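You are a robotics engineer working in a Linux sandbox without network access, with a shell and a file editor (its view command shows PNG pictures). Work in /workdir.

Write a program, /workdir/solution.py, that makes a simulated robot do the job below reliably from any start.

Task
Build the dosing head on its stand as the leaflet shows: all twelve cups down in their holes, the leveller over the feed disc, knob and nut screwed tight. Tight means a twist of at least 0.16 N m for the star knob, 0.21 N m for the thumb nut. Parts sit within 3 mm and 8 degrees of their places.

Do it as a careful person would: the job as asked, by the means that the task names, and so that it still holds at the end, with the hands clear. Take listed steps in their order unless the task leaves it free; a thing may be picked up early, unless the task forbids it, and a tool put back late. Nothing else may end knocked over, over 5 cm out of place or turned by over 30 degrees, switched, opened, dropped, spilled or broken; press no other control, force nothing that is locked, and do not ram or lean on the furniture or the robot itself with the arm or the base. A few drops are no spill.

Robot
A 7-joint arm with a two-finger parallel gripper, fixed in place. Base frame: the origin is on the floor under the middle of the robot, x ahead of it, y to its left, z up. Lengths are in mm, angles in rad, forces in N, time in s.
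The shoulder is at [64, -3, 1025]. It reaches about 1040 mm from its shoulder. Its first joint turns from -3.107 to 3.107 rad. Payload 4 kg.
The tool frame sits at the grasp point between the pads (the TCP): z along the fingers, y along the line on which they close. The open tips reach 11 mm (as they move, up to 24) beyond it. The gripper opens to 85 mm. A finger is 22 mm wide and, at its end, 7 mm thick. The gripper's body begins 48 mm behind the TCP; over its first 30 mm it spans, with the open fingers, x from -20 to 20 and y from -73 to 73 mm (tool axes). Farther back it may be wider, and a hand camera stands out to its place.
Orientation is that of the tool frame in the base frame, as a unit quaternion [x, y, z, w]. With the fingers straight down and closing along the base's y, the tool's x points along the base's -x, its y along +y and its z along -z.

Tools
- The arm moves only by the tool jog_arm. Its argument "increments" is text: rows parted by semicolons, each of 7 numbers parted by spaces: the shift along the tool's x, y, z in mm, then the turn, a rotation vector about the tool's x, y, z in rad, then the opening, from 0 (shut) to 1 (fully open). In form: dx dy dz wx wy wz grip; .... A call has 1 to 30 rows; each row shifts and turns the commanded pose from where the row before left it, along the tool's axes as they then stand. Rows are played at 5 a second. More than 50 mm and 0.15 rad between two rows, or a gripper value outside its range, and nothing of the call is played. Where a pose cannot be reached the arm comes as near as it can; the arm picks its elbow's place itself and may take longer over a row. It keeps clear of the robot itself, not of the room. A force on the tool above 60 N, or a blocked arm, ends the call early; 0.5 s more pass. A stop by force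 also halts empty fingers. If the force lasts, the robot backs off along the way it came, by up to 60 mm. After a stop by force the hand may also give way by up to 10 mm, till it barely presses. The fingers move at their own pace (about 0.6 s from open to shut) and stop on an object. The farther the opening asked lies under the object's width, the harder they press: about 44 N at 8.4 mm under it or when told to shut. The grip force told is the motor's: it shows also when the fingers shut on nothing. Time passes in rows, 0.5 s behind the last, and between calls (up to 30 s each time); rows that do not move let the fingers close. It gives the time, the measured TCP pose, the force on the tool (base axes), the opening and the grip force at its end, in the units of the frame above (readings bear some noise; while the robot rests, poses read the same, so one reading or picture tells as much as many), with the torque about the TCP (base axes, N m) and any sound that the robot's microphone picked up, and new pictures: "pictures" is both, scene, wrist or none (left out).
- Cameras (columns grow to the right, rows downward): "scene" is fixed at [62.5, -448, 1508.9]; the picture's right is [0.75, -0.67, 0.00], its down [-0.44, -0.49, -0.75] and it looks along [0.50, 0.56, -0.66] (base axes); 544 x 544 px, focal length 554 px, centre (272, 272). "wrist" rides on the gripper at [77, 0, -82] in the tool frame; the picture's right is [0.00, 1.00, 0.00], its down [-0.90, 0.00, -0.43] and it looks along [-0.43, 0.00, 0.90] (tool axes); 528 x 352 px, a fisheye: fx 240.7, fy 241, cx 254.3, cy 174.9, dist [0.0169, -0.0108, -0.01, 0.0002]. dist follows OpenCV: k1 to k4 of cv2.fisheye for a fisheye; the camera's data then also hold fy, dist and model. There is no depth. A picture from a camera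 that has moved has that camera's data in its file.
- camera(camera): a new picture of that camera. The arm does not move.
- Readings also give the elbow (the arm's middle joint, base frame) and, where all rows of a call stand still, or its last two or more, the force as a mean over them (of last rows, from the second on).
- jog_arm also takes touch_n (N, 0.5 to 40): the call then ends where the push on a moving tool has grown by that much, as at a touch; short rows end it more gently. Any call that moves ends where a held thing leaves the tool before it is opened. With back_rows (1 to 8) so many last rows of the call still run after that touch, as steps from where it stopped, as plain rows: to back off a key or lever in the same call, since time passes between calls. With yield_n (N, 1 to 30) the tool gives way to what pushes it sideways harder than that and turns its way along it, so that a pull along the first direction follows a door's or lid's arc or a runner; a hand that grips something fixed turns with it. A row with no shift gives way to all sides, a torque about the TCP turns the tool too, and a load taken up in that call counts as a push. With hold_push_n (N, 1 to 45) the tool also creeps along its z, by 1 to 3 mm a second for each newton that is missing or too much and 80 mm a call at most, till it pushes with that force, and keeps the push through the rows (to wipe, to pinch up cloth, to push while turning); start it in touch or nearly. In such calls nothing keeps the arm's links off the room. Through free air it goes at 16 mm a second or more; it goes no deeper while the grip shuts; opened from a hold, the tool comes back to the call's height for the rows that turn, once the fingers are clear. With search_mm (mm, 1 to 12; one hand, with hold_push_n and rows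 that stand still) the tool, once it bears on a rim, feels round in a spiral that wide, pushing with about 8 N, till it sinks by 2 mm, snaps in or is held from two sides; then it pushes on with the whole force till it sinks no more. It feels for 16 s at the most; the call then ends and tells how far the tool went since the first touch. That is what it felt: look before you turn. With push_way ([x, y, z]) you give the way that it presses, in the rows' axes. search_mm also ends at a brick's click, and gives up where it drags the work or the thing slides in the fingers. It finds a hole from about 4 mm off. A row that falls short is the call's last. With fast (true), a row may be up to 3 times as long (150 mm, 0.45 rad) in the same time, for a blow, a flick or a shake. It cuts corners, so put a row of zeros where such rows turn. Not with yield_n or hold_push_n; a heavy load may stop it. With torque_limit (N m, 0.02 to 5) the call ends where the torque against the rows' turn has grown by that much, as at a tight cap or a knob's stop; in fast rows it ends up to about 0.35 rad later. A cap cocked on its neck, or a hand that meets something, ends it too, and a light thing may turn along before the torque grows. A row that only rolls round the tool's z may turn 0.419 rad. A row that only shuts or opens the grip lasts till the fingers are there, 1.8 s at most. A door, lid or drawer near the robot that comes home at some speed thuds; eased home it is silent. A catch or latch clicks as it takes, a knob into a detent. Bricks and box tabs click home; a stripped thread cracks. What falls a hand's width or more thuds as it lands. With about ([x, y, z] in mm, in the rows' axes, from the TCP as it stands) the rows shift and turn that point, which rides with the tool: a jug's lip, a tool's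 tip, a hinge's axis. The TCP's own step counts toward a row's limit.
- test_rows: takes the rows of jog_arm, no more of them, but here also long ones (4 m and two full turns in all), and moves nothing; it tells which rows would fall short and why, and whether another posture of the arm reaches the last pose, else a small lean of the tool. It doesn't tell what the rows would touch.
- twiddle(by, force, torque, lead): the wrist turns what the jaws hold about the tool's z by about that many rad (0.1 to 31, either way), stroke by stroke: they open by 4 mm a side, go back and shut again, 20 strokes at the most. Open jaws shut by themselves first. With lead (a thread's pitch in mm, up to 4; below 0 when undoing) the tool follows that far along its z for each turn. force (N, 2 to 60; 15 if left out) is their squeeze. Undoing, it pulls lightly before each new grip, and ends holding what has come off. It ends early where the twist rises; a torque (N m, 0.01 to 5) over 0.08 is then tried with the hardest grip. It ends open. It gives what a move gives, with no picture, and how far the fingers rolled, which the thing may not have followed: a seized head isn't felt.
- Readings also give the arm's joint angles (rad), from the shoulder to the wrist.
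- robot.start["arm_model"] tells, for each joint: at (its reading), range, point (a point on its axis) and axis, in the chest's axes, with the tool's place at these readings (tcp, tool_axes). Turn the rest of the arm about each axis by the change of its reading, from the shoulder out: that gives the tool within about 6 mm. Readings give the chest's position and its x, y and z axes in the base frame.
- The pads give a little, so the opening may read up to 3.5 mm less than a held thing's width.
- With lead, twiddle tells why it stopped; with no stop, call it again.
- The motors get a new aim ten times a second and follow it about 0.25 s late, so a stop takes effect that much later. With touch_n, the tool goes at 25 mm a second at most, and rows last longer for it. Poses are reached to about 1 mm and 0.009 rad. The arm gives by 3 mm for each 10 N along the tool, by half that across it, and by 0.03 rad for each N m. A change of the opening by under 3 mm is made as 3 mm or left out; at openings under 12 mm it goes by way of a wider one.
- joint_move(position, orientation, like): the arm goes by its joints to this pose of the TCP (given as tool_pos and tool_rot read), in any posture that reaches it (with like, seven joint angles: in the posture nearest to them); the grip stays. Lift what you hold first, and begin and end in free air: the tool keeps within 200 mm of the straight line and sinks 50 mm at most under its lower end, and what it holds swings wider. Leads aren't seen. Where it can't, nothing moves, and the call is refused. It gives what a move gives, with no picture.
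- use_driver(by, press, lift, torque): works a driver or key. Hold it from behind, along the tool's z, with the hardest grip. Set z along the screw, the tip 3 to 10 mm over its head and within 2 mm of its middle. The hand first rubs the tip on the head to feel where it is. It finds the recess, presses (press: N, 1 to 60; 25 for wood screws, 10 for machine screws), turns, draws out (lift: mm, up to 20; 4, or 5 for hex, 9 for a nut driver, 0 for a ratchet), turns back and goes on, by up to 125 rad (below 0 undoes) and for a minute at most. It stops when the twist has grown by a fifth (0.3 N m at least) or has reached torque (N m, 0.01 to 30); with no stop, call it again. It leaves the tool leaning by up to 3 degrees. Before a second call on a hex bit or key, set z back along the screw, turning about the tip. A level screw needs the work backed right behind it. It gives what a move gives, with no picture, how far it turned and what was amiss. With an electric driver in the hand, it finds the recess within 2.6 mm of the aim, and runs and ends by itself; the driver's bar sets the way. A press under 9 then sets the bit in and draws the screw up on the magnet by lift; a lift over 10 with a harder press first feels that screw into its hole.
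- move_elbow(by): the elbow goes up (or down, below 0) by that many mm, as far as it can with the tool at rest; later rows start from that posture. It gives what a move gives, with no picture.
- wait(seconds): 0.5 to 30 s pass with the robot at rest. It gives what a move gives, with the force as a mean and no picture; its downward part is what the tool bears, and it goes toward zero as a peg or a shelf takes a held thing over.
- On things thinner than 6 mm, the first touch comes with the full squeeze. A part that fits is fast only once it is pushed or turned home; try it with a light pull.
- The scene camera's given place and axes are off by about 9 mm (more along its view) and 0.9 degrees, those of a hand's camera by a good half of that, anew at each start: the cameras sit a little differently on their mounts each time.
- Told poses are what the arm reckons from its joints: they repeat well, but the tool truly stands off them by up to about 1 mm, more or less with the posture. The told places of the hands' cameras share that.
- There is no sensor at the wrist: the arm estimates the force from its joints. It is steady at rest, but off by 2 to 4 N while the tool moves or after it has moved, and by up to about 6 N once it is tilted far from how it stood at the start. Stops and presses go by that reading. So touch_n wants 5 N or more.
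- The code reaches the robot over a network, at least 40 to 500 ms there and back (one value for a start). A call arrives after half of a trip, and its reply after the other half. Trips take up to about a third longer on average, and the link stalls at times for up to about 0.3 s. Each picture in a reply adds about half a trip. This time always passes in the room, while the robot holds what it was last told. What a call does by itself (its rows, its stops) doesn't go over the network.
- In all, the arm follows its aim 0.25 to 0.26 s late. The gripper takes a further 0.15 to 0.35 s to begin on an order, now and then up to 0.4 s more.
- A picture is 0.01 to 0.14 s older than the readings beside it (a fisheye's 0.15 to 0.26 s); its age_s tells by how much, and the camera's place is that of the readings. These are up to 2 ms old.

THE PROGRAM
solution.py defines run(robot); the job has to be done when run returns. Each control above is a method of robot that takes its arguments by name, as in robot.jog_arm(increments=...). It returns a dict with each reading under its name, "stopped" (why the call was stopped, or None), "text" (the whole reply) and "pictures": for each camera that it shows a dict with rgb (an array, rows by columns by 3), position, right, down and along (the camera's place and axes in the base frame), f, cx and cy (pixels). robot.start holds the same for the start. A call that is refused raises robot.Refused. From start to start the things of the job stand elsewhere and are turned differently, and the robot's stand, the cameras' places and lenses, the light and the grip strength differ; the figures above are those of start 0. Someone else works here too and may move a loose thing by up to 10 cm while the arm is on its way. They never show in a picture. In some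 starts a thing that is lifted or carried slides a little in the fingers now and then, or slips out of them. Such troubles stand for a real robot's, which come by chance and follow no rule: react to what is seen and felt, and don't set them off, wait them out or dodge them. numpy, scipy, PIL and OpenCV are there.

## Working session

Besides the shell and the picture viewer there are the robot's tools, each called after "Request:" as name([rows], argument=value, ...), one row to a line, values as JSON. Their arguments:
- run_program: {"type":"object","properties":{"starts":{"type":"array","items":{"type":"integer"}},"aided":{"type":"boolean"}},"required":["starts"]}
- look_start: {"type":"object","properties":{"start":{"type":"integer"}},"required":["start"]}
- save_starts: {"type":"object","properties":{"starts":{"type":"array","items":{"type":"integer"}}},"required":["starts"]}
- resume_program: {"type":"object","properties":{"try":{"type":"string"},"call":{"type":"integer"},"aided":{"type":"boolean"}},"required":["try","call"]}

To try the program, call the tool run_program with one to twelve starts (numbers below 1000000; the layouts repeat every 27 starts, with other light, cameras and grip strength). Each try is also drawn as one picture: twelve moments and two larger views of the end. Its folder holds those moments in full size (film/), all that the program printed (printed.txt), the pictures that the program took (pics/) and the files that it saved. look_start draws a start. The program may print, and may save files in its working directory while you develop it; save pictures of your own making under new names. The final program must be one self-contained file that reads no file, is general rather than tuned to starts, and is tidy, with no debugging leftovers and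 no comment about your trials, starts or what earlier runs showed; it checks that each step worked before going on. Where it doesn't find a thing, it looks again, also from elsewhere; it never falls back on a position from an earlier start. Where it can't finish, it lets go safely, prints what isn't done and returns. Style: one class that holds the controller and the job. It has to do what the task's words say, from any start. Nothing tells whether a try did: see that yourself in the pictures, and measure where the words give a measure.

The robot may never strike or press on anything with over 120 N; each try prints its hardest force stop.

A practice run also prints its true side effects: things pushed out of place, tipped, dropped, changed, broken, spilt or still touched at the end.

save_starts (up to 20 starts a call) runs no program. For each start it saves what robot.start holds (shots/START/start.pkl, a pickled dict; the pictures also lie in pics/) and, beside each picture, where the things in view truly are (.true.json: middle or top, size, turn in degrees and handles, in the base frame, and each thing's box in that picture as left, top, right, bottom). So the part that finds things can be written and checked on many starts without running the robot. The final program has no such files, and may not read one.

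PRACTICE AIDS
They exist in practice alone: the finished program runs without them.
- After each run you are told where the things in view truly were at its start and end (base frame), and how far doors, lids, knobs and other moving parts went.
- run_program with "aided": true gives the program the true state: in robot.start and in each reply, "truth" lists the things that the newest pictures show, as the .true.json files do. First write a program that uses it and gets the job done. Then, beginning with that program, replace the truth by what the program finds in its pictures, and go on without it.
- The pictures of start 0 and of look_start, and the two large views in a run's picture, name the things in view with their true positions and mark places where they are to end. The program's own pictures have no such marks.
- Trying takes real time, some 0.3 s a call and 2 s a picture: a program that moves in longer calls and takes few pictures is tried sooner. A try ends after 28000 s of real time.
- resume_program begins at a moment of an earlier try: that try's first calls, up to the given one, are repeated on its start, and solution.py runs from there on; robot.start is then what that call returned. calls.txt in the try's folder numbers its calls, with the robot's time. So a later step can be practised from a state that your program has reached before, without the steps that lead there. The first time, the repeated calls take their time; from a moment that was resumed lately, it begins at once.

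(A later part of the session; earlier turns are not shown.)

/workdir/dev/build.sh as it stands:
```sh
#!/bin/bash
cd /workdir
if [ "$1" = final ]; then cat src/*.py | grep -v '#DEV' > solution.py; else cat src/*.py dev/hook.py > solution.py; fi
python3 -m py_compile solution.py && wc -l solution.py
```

```bash
cd /workdir && sed -n 1,430p src/e_job.py
```

```text
# ---------------------------------------------------------------- the controller and the job

class DosingHeadJob:
    """Finds the parts with the wrist camera and fits them one by one. A setback raises RuntimeError."""

    MAP_REACH = 1200        # the height maps have a cell for each mm this far round the shoulder
    TRAVEL_HEIGHT = 136     # over the bench, clear of the stand
    CARRY_HEIGHT = 60       # over the bench, clear of any loose part
    FARTHEST = 960          # from the shoulder, for a thing to be taken
    TWIST = 0.45            # N m, for knob and nut
    THREAD_PITCH = 1.25
    SET_DOWN_DROP = 3.0     # how far over the bench a part may be let go
    SURE = 0.38             # the score at which the search for a fallen part ends
    LEANS = sorted(np.arange(-7, 12) / 10, key=abs)

    def __init__(self, robot):
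        self.robot = robot
        self.reply = robot.start
        self.aim, self.doubt = tool_pose(robot.start), 1.0
        self.opening = FULL_OPENING
        joints = np.array(robot.start['arm_model']['point'])
        self.shoulder = np.array(robot.start['chest position']) + (joints[0, 0], joints[0, 1], joints[1, 2])
        self.mount = np.eye(4)
        self.stand = self.leaflet = self.work_area = None
        self.loose, self.built = [], []
        self.held = None
        self.lost = []          # (part, where it was last, the kinds as which it may have come to rest)
        self.letdowns = []      # where a thing was not as expected, since the last part was fitted
        self.sightings, self.axes = [], []
        self.steps, self.faults = list(STEPS), []

    # ------------------------------------------------------------ moving

    @property
    def tool(self):
        return tool_pose(self.reply)

    def take(self, reply, aim=None, way=0.0):
        """Keeps a reply, and weighs its pose against the commanded one, from which the next rows count."""
        self.reply = reply
        if aim is None or reply['stopped']:
            self.aim, self.doubt = self.tool, 1.0
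            return
        doubt = self.doubt + 0.02 + (0.003 * way) ** 2
        off = np.linalg.inv(aim) @ self.tool
        gain = doubt / (doubt + 0.15) if np.linalg.norm(off[:3, 3]) < 3 else 1.0
        self.aim = aim @ frame(gain * off[:3, 3], gain * Rotation.from_matrix(off[:3, :3]).as_rotvec())
        self.doubt = doubt * (1 - gain)

    def follow(self, path, still=0, pictures='none', **options):
        """Takes the tool through these poses in straight lines. Returns False if it was stopped."""
        poses = [self.aim]
        for goal in path:
            start = poses[-1]
            step = np.linalg.inv(start) @ goal
            shift, turn = step[:3, 3], Rotation.from_matrix(step[:3, :3]).as_rotvec()
            count = int(max(np.linalg.norm(shift) / 45, np.linalg.norm(turn) / 0.135)) + 1
            poses += [start @ frame(shift * i / count, turn * i / count) for i in range(1, count + 1)]
        poses += [poses[-1]] * still
        for first in range(0, len(poses) - 1, 30):
            part = poses[first:first + 31]
            steps = [np.linalg.inv(a) @ b for a, b in zip(part, part[1:])]
            rows = [[*s[:3, 3], *Rotation.from_matrix(s[:3, :3]).as_rotvec(), self.opening / FULL_OPENING] for s in steps]
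            text = '; '.join(' '.join(f'{value:.5f}' for value in row) for row in rows)
            last = first + 31 >= len(poses)
            reply = self.robot.jog_arm(increments=text, pictures=pictures if last else 'none', **options)
            self.take(reply, part[-1], sum(np.linalg.norm(s[:3, 3]) for s in steps))
            self.check_grip()
            if reply['stopped']:
                return False
        return True

    def move(self, path, **options):
        """A move that has to arrive."""
        for rest, allowed in ((path, 3), (path[-1:], 8)):
            if not self.follow(rest, **options):
                break
            if np.linalg.norm(self.tool[:3, 3] - path[-1][:3, 3]) < allowed:
                return
        raise RuntimeError(f'the arm did not arrive ({self.reply["stopped"]})')

    def lower(self, goal, touch=7):
        """Goes down to the goal or to a touch. Returns how far above the goal the tool stays."""
        for _ in range(2):
            before = self.tool[2, 3]
            if self.follow([goal], touch_n=touch) or before - self.tool[2, 3] < 2 or self.tool[2, 3] - goal[2, 3] < 2.5:
                break
        return self.tool[2, 3] - goal[2, 3]

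    def set_opening(self, opening, **options):
        self.opening = float(np.clip(opening, 0, FULL_OPENING))
        self.follow([], still=3, **options)

    def check_grip(self):
        if self.held and self.reply['grip_width'] < self.held.grip.width - 8:
            kind, self.held = self.held.kind, None
            self.lost.append((kind.part, self.tool[:3, 3], rests_of(kind.part)))
            raise RuntimeError(f'the {kind.part.name} slipped out of the fingers')

    def look(self):
        """A wrist picture. As it is older than its readings, the arm first comes to rest."""
        self.take(self.robot.wait(seconds=0.5), self.aim)
        self.check_grip()
        return make_view({**self.reply, 'pictures': self.robot.camera(camera='wrist')['pictures']}, self.mount)

    def cloud(self):
        """Points of the hand and of what it holds, in the tool frame."""
        if not self.held:
            return hand_cloud(max(self.opening, self.reply['grip_width']))
        body = np.vstack([body_points(self.held.kind) * (share, share, 1) for share in (1.0, 0.72, 0.45)])
        return np.vstack([hand_cloud(self.held.grip.width), apply(self.held.pose, body)])

    @staticmethod
    def aloft(tools, cloud, height=TRAVEL_HEIGHT):
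        """Tool poses raised until the whole cloud is that high over the bench."""
        tools = np.array(tools)
        lowest = (tools[..., 2, :3] @ cloud.T).min(-1) + tools[..., 2, 3]
        tools[..., 2, 3] += np.maximum(0, BENCH + height - lowest)
        return tools

    def rise(self, goal):
        if goal[2, 3] > self.aim[2, 3] + 3:
            self.move([goal])

    def route(self, ends, inward, easing):
        """Poses from one end to the other. Midway the wrist is drawn inward and the lean is eased."""
        wrists, tilts = wrist_of(ends) - self.shoulder, np.array([tilt_of(end) for end in ends])
        headings = np.array([heading_of(frame(turn=-tilt) @ end) for tilt, end in zip(tilts, ends)])
        untwisted = np.arctan2(wrists[:, 1], wrists[:, 0]) + (self.reply['joint angles'][6], 0.0)
        headings = untwisted + wrap(headings - untwisted)
        turning = np.hypot(headings[1] - headings[0], np.linalg.norm(tilts[1] - tilts[0]))
        count = int(max(np.linalg.norm(wrists[1] - wrists[0]) / 38, turning / 0.11)) + 1
        innermost = min(380, *np.linalg.norm(wrists[:, :2], axis=1))
        path = []
        for share in np.arange(count + 1) / count:
            blend, middle = np.array([1 - share, share]), np.sin(np.pi * share)
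            wrist = blend @ wrists
            radius = np.linalg.norm(wrist[:2])
            wrist[:2] *= max(innermost, radius - inward * middle) / radius
            tool = frame(turn=blend @ tilts * (1 - easing * middle)) @ attitude(blend @ headings, 0)
            path.append(shifted(tool, self.shoulder + wrist + HAND_LENGTH * tool[:3, 2]))
        return path

    def travel(self, goal):
        """Rises, and goes to the goal or to the pose over it. A part is carried over the bench and not needlessly high."""
        cloud, relief = self.cloud(), self.relief(12)
        height = self.CARRY_HEIGHT if self.held else self.TRAVEL_HEIGHT
        routes = []
        for inward, easing in grid((0, 50, 110, 190), (0, 0.6)):
            path = self.aloft(self.route(self.aloft([self.aim, goal], cloud, height), inward, easing), cloud, height)
            needed = path[:, 2, 3] + 18 - self.headroom(relief, path, cloud).min(-1)
            apart = abs(np.subtract.outer(range(len(path)), range(len(path))))
            lifts = np.maximum(0, (needed - 24 * np.maximum(0, apart - 1)).max(1) - path[:, 2, 3])
            path[:, 2, 3] += lifts
            cost = strain(self.shoulder, path).mean() + lifts.mean() / 100 + inward / 100 + easing
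            if self.held:
                cost += max(0, -min(self.depth_in_area(tool[:3, 3]) for tool in path)) / 10
            routes.append((cost, path))
        cost, path = min(routes, key=lambda item: item[0])
        if self.held: log('route', round(cost, 1), (path - self.aim)[:, 2, 3].round())  #DEV
        self.rise(path[0])
        self.move(path[1:])

    def unwind(self):
        """Takes the arm, by its joints, into the posture with the elbow up and the wrist untwisted."""
        self.rise(self.aloft(self.aim, self.cloud()))
        for radius, height, turn in grid((420, 500), (360, 440), (0, 0.4, -0.4)):
            bearing = self.bearing(self.tool[:3, 3]) + turn
            position = self.shoulder * (1, 1, 0) + radius * unit(bearing) + UP * (BENCH + height)
            orientation = Rotation.from_matrix(attitude(bearing, 0)[:3, :3]).as_quat()
            try:
                self.take(self.robot.joint_move(position=position.tolist(), orientation=orientation.tolist(),
                                                like=[bearing, 0.3, 0.0, 1.4, 0.0, 1.4, 0.0]))
            except self.robot.Refused as refusal:
                log('refused', refusal)  #DEV
                continue
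            log('unwound', self.reply['tool_pos'], self.reply['joint angles'])  #DEV
            if abs(self.reply['joint angles'][2]) < 0.8:
                return
        raise RuntimeError('the arm could not be brought into its working posture')

    # ------------------------------------------------------------ the map of the bench

    def relief(self, margin, but=None, leaflet=True):
        """A height map of all that is known to stand on the bench, each thing widened by the margin."""
        heights = np.full((2 * self.MAP_REACH,) * 2, BENCH, np.float32)
        corner = self.shoulder[:2] - self.MAP_REACH

        def slab(pose, x0, x1, half_width, top):
            corners = [(x0 - margin, half_width + margin, 0), (x1 + margin, half_width + margin, 0)]
            corners = np.array(corners + [(x, -y, 0) for x, y, _ in corners[::-1]])
            cv2.fillConvexPoly(heights, np.round(apply(pose, corners)[:, :2] - corner).astype(np.int32), BENCH + top)

        things = [t for t in [self.stand] + self.built + self.loose if t and t is not but]
        columns = [column for thing in things for column in columns_of(thing)]
        if self.stand:
            slab(self.stand.pose, PLATE[1][0], *PLATE[0], 10)
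            columns += [(x, y, 0, 4.5, BENCH + 13) for x, y, _ in apply(self.stand.pose, np.array(SCREWS))]
        if but:
            columns += [c for c, own in zip(columns_of(but), but.kind.bulk) if own[3] < but.kind.height]
        for x, y, inner, outer, top in sorted(columns, key=lambda column: column[4]):
            centre = tuple(int(round(c)) for c in (x, y) - corner)
            radius, band = ((inner + outer) / 2, int(outer - inner + 2 * margin)) if inner else (outer + margin, -1)
            cv2.circle(heights, centre, int(round(radius)), float(top), band)
        if leaflet and self.leaflet is not None:
            for share in np.arange(0.03, 1.0, 0.03):
                slab(self.leaflet, (share - 0.03) * LEAFLET_DEPTH, LEAFLET_DEPTH + 60, LEAFLET_WIDTH / 2 + 8,
                     share * LEAFLET_HEIGHT)
        return heights

    def headroom(self, relief, tools, cloud):
        """For each tool pose, how far each point of the cloud is above the relief."""
        points = cloud @ np.swapaxes(tools[..., :3, :3], -1, -2) + tools[..., None, :3, 3]
        cells = np.clip(points[..., :2] - self.shoulder[:2] + self.MAP_REACH + 0.5, 0, len(relief) - 1).astype(int)
        return points[..., 2] - relief[cells[..., 1], cells[..., 0]]

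    def depth_in_area(self, point):
        """How far a point lies within the part of the bench on which the things were laid out."""
        return cv2.pointPolygonTest(self.work_area, (point[0], point[1]), True)

    def screened(self, view, things, widest=100):
        """The view less the leaflet and less these things, as far as they are not wider than this radius."""
        bodies = [np.vstack([circle(outer + 1.5, z, (x, y, 0))[:, :3] for z in (thing.pose[2, 3], top)])
                  for thing in things for x, y, _, outer, top in columns_of(thing) if outer < widest]
        if self.leaflet is not None:
            for up, along in grid(range(8), range(12)):
                share, y = (grid((up, up + 1), (along, along + 1)) / (8, 12)).T
                bodies.append(apply(self.leaflet, np.stack(
                    [share * LEAFLET_DEPTH - 2, (y - 0.5) * (LEAFLET_WIDTH + 26), share * LEAFLET_HEIGHT], 1)))
        return without(view, bodies)

    def update_map(self, views, middle, reach, cell=1.5):
        """Brings the list of loose things up to date within reach of a point."""
        plate = apply(self.stand.pose, polygon(PLATE, 10, 20.0)[:, :3])
        views = [without(self.screened(view, [self.stand] + self.built), [plate]) for view in views]
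        wanted = [(kind, sum(step.kind is kind for step in self.steps)) for kind, _ in COUNTS]
        seen = detect(views, [w for w in wanted if w[1]], middle[:2] - reach, middle[:2] + reach, BENCH, cell)
        log('seen', [(t.kind.name, t.pose[:2, 3].round(1).tolist(), round(t.score, 2)) for t in seen])  #DEV
        for thing in [thing for thing in self.loose if thing.kind is thing.kind.part and on_bench(thing)]:
            same = [s for s in seen if s.kind is thing.kind and gap(s.pose, thing.pose) < 10]
            showing = [view for view in views if shows(view, thing)]
            if same:
                seen = [s for s in seen if s is not same[0]]
                if showing or gap(thing.pose, frame(middle)) < 10:
                    thing.pose, thing.score = same[0].pose, max(thing.score, same[0].score)
            elif showing and abs(thing.pose[:2, 3] - middle[:2]).max() < reach:
                if max(locate(view, thing.kind, thing.pose)[1] for view in showing) < 0.45:
                    self.forget(thing)
        self.loose += [s for s in seen if not any(overlap(s, thing) for thing in self.loose)]

    def learn_mount(self, views, things):
        """Refines the camera's mounting by what these views show of these things."""
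        self.sightings += sight(views, things)
        if len(self.sightings) > 20:
            self.mount = refine_mount(self.sightings)
            for view in views:
                remount(view, self.mount)

    def forget(self, thing, rests=()):
        log('forget', thing.kind.name, thing.pose[:2, 3].round())  #DEV
        self.loose = [other for other in self.loose if other is not thing]
        self.lost.append((thing.kind.part, centre_of(thing), rests))
        self.letdowns.append(centre_of(thing))

    def credence(self, thing):
        """How likely a find is at its place: not at all inside another thing, and less where one came to nothing."""
        centre = centre_of(thing)
        columns = [column for other in self.loose + [self.stand] for column in columns_of(other) if column[3] < 40]
        if any(np.linalg.norm(centre[:2] - column[:2]) < column[3] + 6 and centre[2] < column[4] for column in columns):
            return 0.0
        letdowns = sum(np.linalg.norm(centre - point) < 15 for point in self.letdowns)
        return 0.75 ** letdowns * (1 - 0.15 * (self.depth_in_area(centre) < -50))

    def suspects(self, views, rests, middle, reach):
        """The unknown things of these kinds that may rest within reach of a point: one a place, the likeliest first."""
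        part, step, small = rests[0].part, self.steps[0], [self.stand] + self.loose
        large = [self.stand] + self.built + [thing for thing in self.loose if is_disc(thing.kind)]
        views = [unexplained(self.screened(view, small, 40), large) for view in views]
        coarse, fine = np.arange(-reach, reach + 1, 24), np.arange(-10.5, 11, 3)
        tiles = middle + grid(coarse, coarse, [0])[:, None] + grid(fine, fine, [0])
        tiles[..., 2] -= self.headroom(self.relief(0, leaflet=False), np.eye(4), tiles)
        centres = np.median(tiles, axis=1)
        order = np.argsort(-liveliness(views, part, centres + 14 * UP))
        zones = np.where(centres[:, 2] > BENCH + 1, 2, [self.depth_in_area(centre) > -50 for centre in centres])
        order = order[np.linalg.norm((centres[order] - self.shoulder)[:, :2], axis=1) < self.FARTHEST]
        tiles = [tiles[i] for zone, count in enumerate((15, 25, 45)) for i in order[zones[order] == zone][:count]]
        things = resting(views, rests, tiles)
        for thing in things:
            thing.score *= self.credence(thing)
        shafts = [home[:3, 3] + grid([0], [0], range(step.entry - step.foot)) for home in self.homes(step)
                  if step.kind is part and gap(home, frame(middle)) < reach + 12]
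        found = []
        for thing in sorted(things + resting(views, [part], shafts), key=lambda thing: -thing.score):
            if all(np.linalg.norm(centre_of(thing) - centre_of(other)) > 30 for other in found):
                found.append(thing)
        log('suspects', reach, [(t.kind.name, t.pose[:3, 3].round().tolist(), round(float(t.score), 2), t.note) for t in found[:3]], found and truth_of(self, part, found[0].pose @ found[0].kind.body))  #DEV
        return found

    def examine(self, rests, points, least):
        """Looks closely at point after point for a fallen part, and adds the best find to the map if it is this sure.

        A part that fell right into its place counts as fitted.
        """
        finds, step, turns = [], self.steps[0], np.array([0.0, 1.5, -1.5]) + 0.4 * np.sin(2.0 * len(self.letdowns))
        for point in points:
            views = [self.look_closely(point, turn) for turn in turns]
            finds += self.suspects(views, rests, point, 24)[:1]
            if finds and finds[-1].score > self.SURE:
                break
        thing = max(finds, key=lambda find: find.score, default=None)
        if thing is None or thing.score < least:
            return False
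        homes = [home for home in self.homes(step) if np.linalg.norm((thing.pose - home)[:3, 3]) < 3]
        if thing.kind is step.kind and homes:
            self.built.append(make_thing(step.kind, homes[0]))
            self.steps.pop(0)
            raise RuntimeError(f'the {step.kind.name} fell into its place')
        self.loose.append(make_thing(thing.kind, thing.pose))
        return True

    def search(self, views, rests, middle, reach):
        """Follows up what these views suggest of a fallen part."""
        suspects = [thing for thing in self.suspects(views, rests, middle, reach)[:3] if thing.score > 0.15]
        self.examine(rests, [centre_of(thing) for thing in suspects], 0.23)

    def bearing(self, point):
        return np.arctan2(point[1] - self.shoulder[1], point[0] - self.shoulder[0])

    def eye_at(self, point, heading, lean):
        """The tool pose that puts the camera at this point."""
        camera = np.linalg.inv(tool_pose(self.robot.start)) @ frame(self.robot.start['pictures']['wrist']['position'])
        return shifted(attitude(heading, lean) @ frame(-camera[:3, 3]), point)

    def look_from(self, tool):
        self.travel(tool)
        return self.look()

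    def sweep(self, shift=0.0):
        """Pictures of all the bench within reach, from two arcs round the robot."""
        self.opening = FULL_OPENING
        arcs = [(450, 320, 0.1, np.arange(1.2, -0.9, -0.4)), (690, 330, 0.4, np.arange(-0.65, 1.2, 0.35))]
        tools = [self.eye_at(self.shoulder * (1, 1, 0) + radius * unit(bearing) + UP * (BENCH + height), bearing, lean)
                 for radius, height, lean, bearings in arcs for bearing in bearings + shift]
        relief = self.relief(15)
        return [self.look_from(tool) for tool in tools if self.headroom(relief, tool, self.cloud()).min() > 10]

    def survey(self):
        """Finds the stand, the leaflet and the parts, and measures the camera's mounting on the way."""
        self.unwind()
        middle = self.shoulder + (480, 150, 0)
        views = []
        for shift in (0.0, 0.18):
            views += self.sweep(shift)
            found = candidates(views, BASE_DISC, middle[:2] - 700, middle[:2] + 700, BENCH, 1, cell=3.0)
            log('stand', found)  #DEV
            if found and found[0][0] > 0.35:
                break
        else:
            raise RuntimeError('the stand was not found')
        rough = found[0][1]
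        bearing = self.bearing(rough[:3, 3])
        near = []
        for turn, lean, aside, height in ((0, 0.44, 0, 270), (1.5, 0, 80, 260), (2.4, 0, 50, 260), (-1.5, 0, 80, 260)):
            point = rough[:3, 3] + aside * unit(bearing + turn) + UP * height
            near.append(self.look_from(self.eye_at(point, bearing + turn, lean)))
        pose, self.mount = calibrate(near, [view for view in views if gap(view.camera, rough) < 350], rough)
        views += near
        for view in views:
            remount(view, self.mount)
        log('calibrated', pose[:3, 3], yaw_of(pose), self.mount[:3, 3], support(near, STAND, pose))  #DEV
        if support(near, STAND, pose)[0] < 0.4:
            raise RuntimeError('the stand could not be measured')
        self.stand = make_thing(STAND, pose)
        behind = pose[:2, 3] + 170 * unit(bearing)[:2]
        found = candidates(views, LEAFLET_FOOT, behind - 200, behind + 200, BENCH, 1, 3.0, (bearing - 1, bearing + 1))
        log('leaflet', [(s, p[:2, 3], np.degrees(yaw_of(p))) for s, p in found])  #DEV
        self.leaflet = found[0][1] if found and found[0][0] > 0.3 else None
        self.update_map(views, middle, 700, cell=2.0)
        self.learn_mount(views, self.loose)
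        self.stand.pose = fit(near, STAND, pose, upright_spread(STAND)[:5] + [0.01])
        log('mount', len(self.sightings), self.mount[:3, 3], self.stand.pose[:2, 3])  #DEV
        self.work_area = cv2.convexHull(np.array([t.pose[:2, 3] for t in self.loose + [self.stand]], np.float32))

    def vantage(self, point, turn=0.0, distance=280):
        """An easy tool pose from which the camera has this point well in view, clear of whatever may have fallen."""
        bearing, cloud = self.bearing(point), hand_cloud(FULL_OPENING)
        choices = grid(np.arange(-2.2, 2.3, 0.2), np.arange(0, 0.8, 0.1), (0, 0.18, 0.36, 0.54))
        ways = [(0.36 - 0.7 * lean) * unit(bearing + side) - back * unit(bearing) + UP for side, lean, back in choices]
        tools = np.array([self.eye_at(point + distance * way, bearing + side, lean)
                          for way, (side, lean, _) in zip(ways, choices)])
        lifts = np.maximum(0, self.CARRY_HEIGHT - self.headroom(self.relief(20), tools, cloud[::3]).min(-1))
        tools[:, 2, 3] += lifts
        return tools[np.argmin(strain(self.shoulder, tools) + 2 * abs(choices[:, 0] - turn) + 9 * choices[:, 2] + lifts / 60)]

    def look_closely(self, point, turn):
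        tool = self.vantage(point, turn, 130)
        self.travel(tool)
        self.lower(tool)
        return self.look()

    def known(self, part):
        """The loose things that are taken for this part, the surest first, and how many of them are still needed."""
        things = sorted((thing for thing in self.loose if thing.kind.part is part), key=lambda thing: -thing.score)
        return things, sum(step.kind is part for step in self.steps)

    def short_of(self, part):
        things, needed = self.known(part)
        return len(things) < needed

    def seek(self, part, spot, rests):
        """Looks from side after side round the last place of a part that was moved or, given its rests, has fallen."""
        self.opening = FULL_OPENING
        spot, views = np.array([*spot[:2], BENCH]), []
        if rests and self.examine(rests, [spot], self.SURE):
            return
        for turn in (0.0, 1.6, -1.6):
            if not rests and not self.short_of(part):
                return
            views.append(self.look_from(self.vantage(spot, turn)))
            if not rests:
                self.update_map(views, spot, 220)
        if rests or self.short_of(part):
            self.search(views, rests or rests_of(part), spot, 264)
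            self.update_map(views, spot, 220)

    def find(self, part):
        """The thing to take next as this part. Lost things are looked for first; if none is known, everywhere."""
        middle, stand = self.shoulder * (1, 1, 0) + (480, 150, BENCH), self.stand.pose[:3, 3]
        for shift in (0.0, 0.18, None):
```

```bash
cd /workdir && sed -n 431,860p src/e_job.py
```

```text
            while self.lost:
                self.seek(*self.lost.pop())
            things, needed = self.known(part)
            if len(things) >= needed or (things and shift is None):
                return max(things[:needed], key=lambda thing: (
                    thing.kind is not part, not on_bench(thing), gap(thing.pose, frame(self.shoulder))))
            if shift is not None:
                views = self.sweep(shift)
                self.update_map(views, middle, 700, cell=2.0)
                if self.short_of(part):
                    views += [self.look_from(self.vantage(stand, turn + 2 * shift)) for turn in (0.0, 1.6, -1.6)]
                    self.search(views, rests_of(part), middle, 696)
        raise RuntimeError(f'no {part.name} was found')

    # ------------------------------------------------------------ choosing how to hold

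    def latest(self, kind):
        return [thing for thing in self.built if thing.kind is kind][-1]

    def homes(self, step):
        """The poses at which the step's part may end."""
        stand = self.stand.pose
        if step.place == 'spindle':
            yaw = yaw_of(stand)
            if step.kind is FEED_DISC:
                yaw += 0.7 * wrap(yaw_of(self.latest(CUP_DISC).pose) - yaw, TURN / 6)
            return [upright(stand[:3, 3] + UP * step.foot, yaw)]
        if step.place == 'post':
            axis = apply(stand, np.array([POST_OFFSET, 0, 0])) if step.kind is SLEEVE else self.latest(SLEEVE).pose[:3, 3]
            return [upright((*axis[:2], BENCH + step.foot), yaw_of(stand))]
        centres = apply(self.latest(step.place).pose, HOLE_PITCH * unit(SIXTHS + TURN / 12))
        poses = [upright((x, y, BENCH + step.foot)) for x, y, _ in centres]
        return [p for p in poses if not any(t.kind is step.kind and gap(t.pose, p) < 15 for t in self.built)]

    def parking(self, thing, rest):
        """Poses that leave a thing on the bench as the kind rest, in easy reach and with room around."""
        taken = self.relief(0, but=None if is_disc(thing.kind) and rest is thing.kind else thing) > BENCH + 1
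        room = cv2.distanceTransform((~taken).astype(np.uint8), cv2.DIST_L2, 5) - extent_of(rest) - 5
        spots = []
        for radius, bearing in grid(range(380, 840, 10), np.arange(-0.9, 1.4, 0.015)):
            point = self.shoulder * (1, 1, 0) + radius * unit(bearing) + UP * BENCH
            column, row = (point[:2] - self.shoulder[:2] + self.MAP_REACH).astype(int)
            space = min(room[row, column], self.depth_in_area(point) + 15, 70)
            if space > 0:
                way = np.linalg.norm((point - thing.pose[:3, 3])[:2])
                spots.append((space - abs(radius - 540) / 8 - way / 25, upright(point)))
        chosen = []
        for _, spot in sorted(spots, key=lambda item: -item[0]):
            if len(chosen) < 4 and all(gap(spot, other) > 50 for other in chosen):
                chosen.append(spot)
        turns = np.arange(24) * TURN / 24 if thing.kind.period else [0.0]
        fallen = thing.kind if thing.kind is not thing.kind.part else rest
        if fallen is not fallen.part:       # so that it is tipped sideways, which is easy on the wrist
            turns = grid((0, np.pi), np.arange(-0.6, 0.7, 0.3)).sum(1) - fallen.pivot
        change = frame(-middle_of(rest)) @ rest.body @ np.linalg.inv(thing.kind.body)
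        return [upright(spot[:3, 3], self.bearing(spot[:3, 3]) + turn) @ change for spot in chosen for turn in turns]

    def judge(self, poses, hands, opening, reliefs, drop=0.0):
        """For each pose of a part and each hand on it: the cost of going straight down, and how far short to stop."""
        cloud, poses = hand_cloud(opening), np.array(poses)[:, None]
        lifted = poses.copy()
        lifted[..., 2, 3] = BENCH + self.TRAVEL_HEIGHT
        tools, raised = (poses @ hands).reshape(-1, 4, 4), (lifted @ hands).reshape(-1, 4, 4)
        costs = np.maximum(strain(self.shoulder, tools), strain(self.shoulder, raised))
        costs += 100 * ((abs(tools[:, 2, 1]) > 0.1) | (tools[:, 2, 2] > -0.4))     # fingers level, and pointing down
        short = np.full(len(tools), 100.0)
        easy = np.flatnonzero(costs < 100)
        short[easy] = np.maximum(0, 1.5 - self.headroom(reliefs[0], tools[easy], cloud).min(-1, initial=100))
        costs += 0.4 * short + 100 * (short > drop)
        easy = np.flatnonzero(costs < 100)
        sight = np.linspace((62, 0, -62), (15, 0, 12), 12)
        for relief in reliefs[1:]:
            room = self.headroom(relief, tools[easy], np.vstack([cloud] + [sight] * 4)) + short[easy, None]
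            costs[easy] += np.minimum(np.clip(1 - room, 0, 8).sum(-1) / 30, 5)
        return costs, short

    def reliefs(self, but=None):
        return [self.relief(margin, but) for margin in (2.5, 6, 12)]

    def plan_grasp(self, thing, grips, goals, drop=0.0, leans=LEANS):
        """The best grip and tool pose (in the part's frame) that suit both the part's place and one of the goals."""
        kind, reliefs = thing.kind, self.reliefs(thing)
        best, plan = 100.0, None
        for (rank, grip), lean in itertools.product(enumerate(grips), leans):
            cost = 2.0 * (lean != 0) + 2.0 * abs(lean) + 4.0 * (lean < 0) + 8 * rank
            if cost > best:
                continue
            headings = np.array(grip.headings or np.arange(48) * TURN / 48)
            hands = np.array([grasp(grip, heading, lean) for heading in headings])
            picks = self.judge([thing.pose], hands, grip.opening, self.reliefs() if grip.askew else reliefs)[0]
            if cost + picks.min() > best:
                continue
            puts = self.judge(goals, hands, grip.release, reliefs, drop)[0].reshape(len(goals), -1)
            skews = wrap(headings, np.pi) * grip.askew
            alike = abs(wrap((headings - skews)[:, None] - headings, kind.period)) < 0.01 if kind.period else True
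            costs = cost + picks + 12 * skews ** 2 + np.where(alike, puts.min(0), np.inf).min(-1)
            if costs.min() < best:
                best, plan = costs.min(), SimpleNamespace(grip=grip, hand=hands[costs.argmin()])
        log('plan', kind.name, round(best, 1), plan and (round(float(plan.hand[2, 0]), 2), plan.grip.width, plan.grip.tips))  #DEV
        return plan

    def plan_release(self, goals, drop=0.0):
        """The best goal for the held part, turned as suits the hand, and how far above it to let go."""
        if not goals:
            raise RuntimeError(f'there is no room for the {self.held.kind.name}')
        turns = np.arange(0, TURN - 0.01, self.held.kind.period or TURN / 48)
        poses = np.array([goal @ upright((0, 0, 0), turn) for goal in goals for turn in turns])
        costs, short = self.judge(poses, np.linalg.inv(self.held.pose), self.held.grip.release, self.reliefs(), drop + 2)
        best = costs.argmin()
        log('release', poses[best][:3, 3].round(1), round(costs[best], 1), round(short[best], 1))  #DEV
        if costs[best] >= 100:
            raise RuntimeError(f'the {self.held.kind.name} cannot be put down as it is held')
        return poses[best], short[best]

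    # ------------------------------------------------------------ taking and putting

    def pick(self, thing, plan):
        """Takes a thing from the bench. Returns False if it, or what stands round it, is not as expected."""
        kind, rests = thing.kind, rests_of(thing.kind.part)
        self.opening = plan.grip.opening
        tool = thing.pose @ plan.hand
        view = self.look_from(tool)
        before = thing.pose
        self.update_map([view], thing.pose[:3, 3], 150)
        if not any(other is thing for other in self.loose) or any(self.short_of(part) for part, _, _ in self.lost):
            return False
        turn = yaw_of(thing.pose) - yaw_of(before)
        thing.pose = upright(thing.pose[:3, 3], yaw_of(before) + (wrap(turn, kind.period) if kind.period else 0))
        tool = thing.pose @ plan.hand
        if self.judge([thing.pose], plan.hand, self.opening, [self.relief(1.5, thing)])[0][0] >= 100:
            return False
        if self.lower(shifted(tool, UP * (kind.height - plan.grip.tips + 14))) > 3:
            self.forget(thing, rests)
            raise RuntimeError(f'the hand met something above the {kind.name}')
        close = self.look()
        thing.pose, sure = locate(close, kind, thing.pose)
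        log('sure', kind.name, round(sure, 2))  #DEV
        if sure < (0.3 if kind is kind.part else 0.2):
            self.forget(thing, () if kind is kind.part else rests)
            return False
        self.learn_mount([view, close], [thing])
        thing.pose = locate(close, kind, thing.pose)[0]
        log('close', (thing.pose @ plan.hand - tool)[:2, 3], round(sure, 2), self.mount[:3, 3])  #DEV
        tool = thing.pose @ plan.hand
        self.move([shifted(tool, UP * (self.aim[2, 3] - tool[2, 3] - 4))])
        if self.lower(tool) > 3.5:
            self.forget(thing, rests)
            raise RuntimeError(f'the fingers met something beside the {kind.name}')
        self.set_opening(0, pictures='wrist')
        width = self.reply['grip_width']
        if not -4.8 < width - plan.grip.width < (FULL_OPENING if plan.grip.rough else 4.8):
            self.set_opening(plan.grip.opening)
            flipped = any(abs(width - rest.grips[0].width) < 2.5 for rest in rests if not rest.solids and not rest.slant)
            self.forget(thing, [rest for rest in rests if rest is not kind or rest.solids or not flipped])
            return False
        self.loose = [other for other in self.loose if other is not thing]
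        self.held = SimpleNamespace(kind=kind, grip=plan.grip, pose=self.measure_grasp(thing, plan.grip))
        return True

    def measure_grasp(self, thing, grip):
        """The pose in the tool frame of a thing just gripped. It is midway between the pads."""
        view, kind = make_view(self.reply, self.mount), thing.kind
        to_tool = np.linalg.inv(view.tool)

        def centred(pose):
            return shifted(pose, -view.tool[:3, 1] * apply(to_tool @ pose, np.array([grip.x, 0, grip.tips]))[1])

        pose = centred(thing.pose)
        if grip.askew:
            pose = pose @ upright((grip.x, 0, 0), wrap(heading_of(view.tool) - yaw_of(pose), np.pi))
            tries = grid(np.arange(-25, 25.1) - grip.x, np.arange(-0.4, 0.41, 0.04))
            pose = best_of([view], kind, [pose @ upright((x, 0, 0), turn) for x, turn in tries])
        pose = fit([view], kind, pose, upright_spread(kind, 0.6))
        log('grasp', *[apply(to_tool @ p, np.array([grip.x, 0, grip.tips])) for p in (thing.pose, pose)], support([view], kind, pose), self.reply['grip_width'])  #DEV
        return to_tool @ (pose if grip.askew else centred(pose))

    def check_hold(self, view):
        """Measures the held part afresh, as it may slide in the fingers. Returns whether it has moved much."""
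        kind, pose = self.held.kind, view.tool @ self.held.pose
        slides = np.arange(-14, 4.1, 0.5)
        scores = support([view], kind, [shifted(pose, UP * slide) for slide in slides]) - 0.01 * abs(slides)
        slid = fit([view], kind, shifted(pose, UP * slides[scores.argmax()]), [0.1, 0.1, 0.7, 0, 0, 0.01 * bool(kind.period)])
        pivot = view.tool @ frame((0, 0, fingertip(self.held.grip.width) - 6))
        tilted = [pivot @ frame(turn=(0, tilt, 0)) @ np.linalg.inv(pivot) @ pose for tilt in np.arange(-0.3, 0.31, 0.06)]
        shifts = grid(np.arange(-4, 4.1), np.arange(-12, 3.1)) @ [unit(heading_of(view.tool)), UP]
        moved = best_of([view], kind, [shifted(start, shift) for start in tilted for shift in shifts])
        moved = fit([view], kind, moved, [1, 1, 1, 0.03, 0.03, 0.03 * bool(kind.period)])
        plain, free = support([view], kind, slid)[0], support([view], kind, moved)[0]
        dislodged = free > plain + 0.25 and abs(apply(moved - slid, body_points(kind))).max() > 2.5
        log('hold', support([view], kind, pose).round(2), round(plain, 2), (slid - pose)[:3, 3], round(free, 2), (moved - pose)[:3, 3], moved[:2, 2], truth_of(self, kind, slid), round(heading_of(view.tool), 2), 'MOVED' * int(dislodged))  #DEV
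        self.held.pose = np.linalg.inv(view.tool) @ (moved if dislodged else slid)
        return dislodged or abs(slid - pose)[2, 3] > 4

    def tool_for(self, pose, above=0.0):
        """The tool pose that has the held part at this pose, or that far above it."""
        return shifted(pose, UP * above) @ np.linalg.inv(self.held.pose)

    def let_go(self):
        width, self.held = self.reply['grip_width'], None
        self.set_opening(width + 9)

    def set_down(self, rest=None, trusted=True):
        """Puts the held part on a free spot of the bench: as it was taken, or tipped into the kind rest.

        Unless it stands upright and is trusted to, it is looked at afresh before it is taken again.
        """
        kind, trusted = self.held.kind, trusted and not self.held.grip.rough
        thing = make_thing(kind, self.tool @ self.held.pose)
        thing.pose, above = self.plan_release(self.parking(thing, rest or kind), self.SET_DOWN_DROP)
        self.travel(self.tool_for(thing.pose))
        if self.check_hold(self.look()):
            self.travel(self.tool_for(thing.pose))
        if self.lower(self.tool_for(thing.pose, above - 1), touch=6) > 11:
            raise RuntimeError(f'the {kind.name} met something above the bench')
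        self.let_go()
        if kind is kind.part and not rest and trusted:
            self.loose.append(thing)
        else:
            self.lost.append((kind.part, centre_of(thing), rests_of(kind.part)))

    def shift(self, thing, rest=None):
        """Takes a thing and sets it down in easy reach. Returns False if there is no way to hold it for that."""
        goals = self.parking(thing, rest or thing.kind)
        grips = thing.kind.grips + ([] if rest else rough_grips(thing.kind))
        plan = goals and self.plan_grasp(thing, grips, goals, self.SET_DOWN_DROP)
        if plan and self.pick(thing, plan):
            self.set_down(rest)
        return bool(plan)

    def acquire(self, step):
        """Gets the step's part into the hand, held so that it can be fitted.

        A fallen part is first stood up, an awkward one is set down nearer, and a crowded one is given room.
        """
        for _ in range(14):
            thing = self.find(step.kind)
            if thing.kind is not step.kind:
                if self.shift(thing, thing.kind.righted):
                    continue
            elif on_bench(thing):
                leans = [0.0] if step.plumb else self.LEANS
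                plan = self.plan_grasp(thing, step.kind.grips, self.homes(step), step.drop, leans)
                if plan and self.pick(thing, plan):
                    return
                if plan:
                    continue
            near = sorted(self.loose, key=lambda other: gap(other.pose, thing.pose) - other.kind.radius * (other is not thing) / 2)
            if not any(self.shift(other) for other in near if gap(other.pose, thing.pose) - other.kind.radius < 90):
                self.forget(thing, rests_of(step.kind))
                raise RuntimeError(f'the {thing.kind.name} cannot be gripped where it is')
        raise RuntimeError(f'the {step.kind.name} could not be taken')

    # ------------------------------------------------------------ fitting

    def measure_disc(self, view, kind):
        """Fits a disc on the spindle, with the cups that it carries, to a picture. This also tells the spindle's axis."""
        disc, model = self.latest(kind), top_of(kind)
        cups = [t for t in self.built if t.kind is (WIDE_CUP if kind is CUP_DISC else NARROW_CUP)]
        for cup in cups:
            centre = (np.linalg.inv(disc.pose) @ cup.pose)[:3, 3]
            free = np.linalg.norm(model.edges[:, :2] - centre[:2], axis=1) > cup.kind.radius + 1
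            model.edges = np.vstack([model.edges[free], top_of(cup.kind).edges + (*centre, 0, 0, 0)])
        if self.held:
            view = without(view, [apply(view.tool @ self.held.pose, 1.05 * body_points(self.held.kind))])
        pose = fit([view], model, disc.pose, [1, 1, 0, 0, 0, 0.03], (4, 2.5, 1.5, 1.5))
        log('disc', pose[:2, 3], np.degrees(yaw_of(pose)).round(1), support([view], model, pose))  #DEV
        if support([view], model, pose)[0] > 0.45:
            for thing in cups:
                thing.pose = pose @ np.linalg.inv(disc.pose) @ thing.pose
            disc.pose = pose
            self.axes.append(pose[:2, 3])
            self.stand.pose[:2, 3] = np.mean(self.axes, axis=0)

    def line_up(self, step):
        """Carries the held part to just over its place. Returns its pose when home, and how far above that to let go."""
        ahead = step.entry - step.foot
        for _ in range(3):
            home, above = self.plan_release(self.homes(step), step.drop)
            self.travel(self.tool_for(home))
            self.lower(self.tool_for(home, ahead + 12))
            view = self.look()
            if not self.check_hold(view):
                break
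            if step.plumb:
                raise RuntimeError(f'the {step.kind.name} has shifted in the fingers')
        if step.place not in ('spindle', 'post'):
            self.measure_disc(view, step.place)
            home = upright(min(self.homes(step), key=lambda hole: gap(hole, home))[:3, 3], yaw_of(home))
        for height in (6, 3.5):
            self.move([self.tool_for(home, ahead + height)])
        log('entry', (self.tool @ self.held.pose - home)[:3, 3])  #DEV
        return home, above

    def height_over(self, pose):
        return (self.tool @ self.held.pose - pose)[2, 3]

    def feel_in(self, step, home, above):
        """Gets a part that bears on a rim to go in, by small shifts and turns. Returns the pose at which it did."""
        stuck = self.tool[2, 3]
        if lean_of(self.tool) < 0.06 and not is_disc(step.kind) and step.place in ('spindle', 'post'):
            self.follow([], still=3, hold_push_n=9, search_mm=4)
            shift = (self.tool @ self.held.pose - home)[:3, 3] * (1, 1, 0)
            log('search', shift, self.height_over(home), self.reply['stopped'])  #DEV
            if self.tool[2, 3] < stuck - 3:
                return shifted(home, shift * min(1, 1.5 / np.linalg.norm(shift)))
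        self.move([shifted(self.aim, UP * 3)])
        self.check_hold(self.look())
        height = self.height_over(home)
        turns = [(0, 0, turn) for turn in (0.03, -0.03, 0.06, -0.06) if step.kind in (CUP_DISC, FEED_DISC, LEVELLER)]
        rings = ((1.1, 6), (2.2, 10), (3.3, 14)) if step.place in ('spindle', 'post') else ((1.3, 6),)
        shifts = [radius * unit(angle) for radius, count in rings for angle in np.arange(count) * TURN / count]
        for x, y, turn in [(0, 0, 0)] + turns + shifts:
            trial = upright(home[:3, 3] + (x, y, 0), yaw_of(home) + turn)
            self.move([shifted(self.aim, UP * (self.tool_for(trial, height) - self.aim)[2, 3]), self.tool_for(trial, height)])
            self.follow([self.tool_for(trial, max(height - 9, above))], touch_n=7)
            if self.height_over(home) < max(height - 6.5, self.deep_enough(step, above)):
                log('probe', round(x, 1), round(y, 1), turn)  #DEV
                return trial
        raise RuntimeError(f'the {step.kind.name} does not go in')

    @staticmethod
    def deep_enough(step, above):
        """The height over its home under which a part has gone in as far as it can be brought."""
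        return max(above + 3, step.inside)

    def insert(self, step):
        """Carries the held part to its place and lowers it in. Returns its pose when home."""
        home, above = self.line_up(step)
        pose = home
        for _ in range(4):
            self.lower(self.tool_for(pose, above))
            if self.deep_enough(step, above) < self.height_over(home) < step.entry - step.foot - 4:
                self.lower(self.tool_for(pose, above), touch=13)
            log('lowered', round(self.height_over(home), 1), round(above, 1))  #DEV
            if self.height_over(home) < self.deep_enough(step, above):
                return home
            pose = self.feel_in(step, pose, above)
        raise RuntimeError(f'the {step.kind.name} does not go home')

    def tighten(self):
        """Screws the held part down until the twist rises, and once more to be sure. Returns whether it did."""
        self.held, stops = None, 0
        for _ in range(10):
            self.take(self.robot.twiddle(by=25, force=15, torque=self.TWIST, lead=self.THREAD_PITCH))
            self.opening = min(self.reply['grip_width'], FULL_OPENING)
            stops = stops + 1 if 'twist' in (self.reply['stopped'] or '') else 0
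            log('twiddle', self.reply['tool_pos'], self.reply.get('fingers rolled'), self.reply['stopped'])  #DEV
            if stops == 2 or 'nothing' in (self.reply['stopped'] or ''):
                break
        return stops == 2

    def standing_proud(self, view, thing):
        """How far a fitted part is above its place, going by its top face; None if it does not show."""
        kind = thing.kind
        moves = grid((-1, 0, 1), (-1, 0, 1), np.arange(-3, 30.1), np.arange(0, kind.period, 0.1) if kind is KNOB else [0])
        poses = [shifted(thing.pose @ upright((0, 0, 0), move[3]), move[:3]) for move in moves]
        scores = support([view], top_of(kind), poses) - 0.03 * abs(moves[:, :2]).sum(1)
        best, seated = scores.argmax(), scores[moves[:, 2] < 2.5].max()
        log('proud', moves[best], scores[best].round(2), seated.round(2), truth_of(self, kind, thing.pose))  #DEV
        if scores[best] < 0.3:
            return None
        return 0.0 if seated > scores[best] - 0.08 else moves[best, 2]

    def install(self, step):
        """Fits the step's part and sees that it is home."""
        self.acquire(step)
        thing, grip = make_thing(step.kind, self.insert(step)), self.held.grip
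        tight = self.tighten() if step.kind in (KNOB, NUT) else self.let_go()
        tips = self.aim[2, 3] - fingertip(grip.width) * np.cos(lean_of(self.aim))
        self.move([shifted(self.aim, UP * max(thing.pose[2, 3] + step.kind.height + 22 - tips, 10))])
        view = self.look()
        proud = self.standing_proud(view, thing)
        if proud is None:
            self.opening = FULL_OPENING
            proud = self.standing_proud(self.look_from(self.vantage(thing.pose[:3, 3] * (1, 1, 0) + UP * BENCH)), thing)
        if proud is None:
            self.lost.append((step.kind, thing.pose[:3, 3], rests_of(step.kind)))
            raise RuntimeError(f'the {step.kind.name} is not in its place')
        if step.kind in (KNOB, NUT) and (proud or not tight):
            self.faults.append(f'tightening the {step.kind.name}')
        elif proud:
            self.loose.append(make_thing(step.kind, shifted(thing.pose, UP * proud)))
            raise RuntimeError(f'the {step.kind.name} stands {proud:.0f} mm proud')
        self.built.append(thing)
        self.steps.pop(0)
        self.letdowns.clear()
        if step.kind in (CUP_DISC, FEED_DISC):
            self.measure_disc(view, step.kind)
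        if step.kind is SLEEVE:
            log('sleeve', thing.pose[:2, 3], locate(view, top_of(SLEEVE), thing.pose)[0][:2, 3])  #DEV
            thing.pose = locate(view, top_of(SLEEVE), thing.pose)[0]

    def persist(self, action, tries):
        """Does an action, and after a setback does it again, beginning with empty fingers."""
        for _ in range(tries):
            try:
                if self.held:
                    self.set_down(trusted=False)
                action()
                return True
            except (RuntimeError, self.robot.Refused) as setback:
                print(f'Setback: {setback}.')
                log('SETBACK', setback)  #DEV
        return False

    def stand_clear(self):
        """Goes up and back from the work."""
        bearing = self.bearing(self.tool[:3, 3])
        self.travel(self.eye_at(self.shoulder * (1, 1, 0) + 450 * unit(bearing) + UP * (BENCH + 350), bearing, 0.0))

    def work(self):
        going = self.persist(self.survey, 2)
        while going and self.steps:
            log('STEP', self.steps[0].kind.name, self.reply['clock'])  #DEV
            going = self.persist(lambda: self.install(self.steps[0]), 7)
        if not self.persist(self.stand_clear, 2) and self.held:
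            self.lower(shifted(self.aim, -UP * 300))
            self.let_go()
            self.persist(self.stand_clear, 1)
        undone = self.faults + [step.kind.name for step in self.steps]
        print(f'Not done: {", ".join(undone)}.' if undone else 'The dosing head is built.')


def run(robot):
    DosingHeadJob(robot).work()
```

```bash
cd /workdir && dev/build.sh final && python3 -m pyflakes solution.py 2>/dev/null; cat dev/hook.py; cat dev/sum.sh; ls; ls tries 2>/dev/null | tail -5; df -h /workdir | tail -1
```

```text
1681 solution.py


# ================= development hook (not part of the final program)
import pickle as _pk, time as _tm
np.set_printoptions(suppress=True, precision=2, linewidth=250)
_LOG = []
def log(*a):
    with open('log.txt', 'a') as f: print(*a, file=f)
def truth_of(job, kind, pose, view=None):
    c = apply(pose @ kind.body, UP * kind.part.height / 2 + ((-27, 0, 0) if kind.part is LEVELLER else (0, 0, 0)))
    T = [t for t in getattr(job.robot, 'truth', []) if kind.part.name in t['name']]
    if not T: return ''
    t = min(T, key=lambda t: np.linalg.norm(np.array(t['centre']) - c))
    return 'true-believed %s tilt %s' % ((np.array(t['centre']) - c).round(1), t.get('tilt'))
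class _Spy:
    def __init__(s, r): s._r = r; s.start = r.start; s.Refused = r.Refused; s.n = 0; s.pics = 0; s.truth = []; s.last = {}
    def __getattr__(s, name):
        f = getattr(s._r, name)
        def call(**k):
            r = f(**k); s.n += 1
            d = {**getattr(s, 'last', {}), **{a: b for a, b in r.items() if a not in ('pictures', 'text')}}; s.last = {a: b for a, b in d.items() if a != 'truth'}
            if r.get('pictures'):
                s.pics += 1; s.truth = r.get('truth', [])
                d['pictures'] = {c: {a: b for a, b in p.items() if a != 'rgb'} for c, p in r['pictures'].items()}; d['pic'] = s.pics
                log('  [pic %d call %d]' % (s.pics, s.n))
            d['args'] = k; d['call'] = s.n; d['name'] = name
            with open('replies.pkl', 'ab') as g: _pk.dump(d, g)
            extra = [l for l in r['text'].split('\n') if l.split(':')[0] not in ('clock', 'tool_pos', 'tool_rot', 'ft_force', 'torque', 'grip_width', 'grasp_force', 'joint angles', 'elbow', 'chest position', 'chest axes', 'mean force', "joints allow a turn about the tool's z of", 'fingers rolled', 'strokes') and 'changed by as much' not in l and 'twist at' not in l]
            if extra and name not in ('camera', 'wait'): log('  ! call', s.n, r.get('clock'), r.get('tool_pos'), r.get('grip_width'), extra)
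            return r
        return call
def _snap(job):
    pack = lambda t: (t.kind.name, t.pose.copy(), t.score)
    return dict(mount=job.mount, stand=job.stand and job.stand.pose.copy(), leaflet=job.leaflet, work_area=job.work_area, shoulder=job.shoulder,
                loose=[pack(t) for t in job.loose], built=[pack(t) for t in job.built], left=len(job.steps), pic=job.robot.pics, call=job.robot.n)
class _Job(DosingHeadJob):
    snaps = None
    def _keep(s, tag, **more):
        s.snaps = (s.snaps or []) + [dict(_snap(s), tag=tag, **more)]; _pk.dump(s.snaps, open('snaps.pkl', 'wb'))
    def survey(s):
        super().survey(); s._keep('survey')
    def suspects(s, views, rests, middle, reach):
        s._keep('suspects', n=len(views), rests=[k.name for k in rests], middle=middle, reach=reach); return super().suspects(views, rests, middle, reach)
def run(robot):
    t = _tm.process_time(); job = _Job(_Spy(robot)); job.work(); _pk.dump(_snap(job), open('state.pkl', 'wb')); log('END cpu', round(_tm.process_time() - t), 'left', len(job.steps))
#!/bin/bash
# short summary of unusual events in runs
for d in "$@"; do echo "== $d"; grep -E '^(mount|SETB|DROP|perched|forget|search|probe|END|  !)|MOVED' $d/log.txt | grep -v 'first touch' | cut -c1-170; done
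__pycache__
dev
pics
runs
shots
solution.py
src
start0
v
/dev/vda        252G  2.4G   79G   3% /
```

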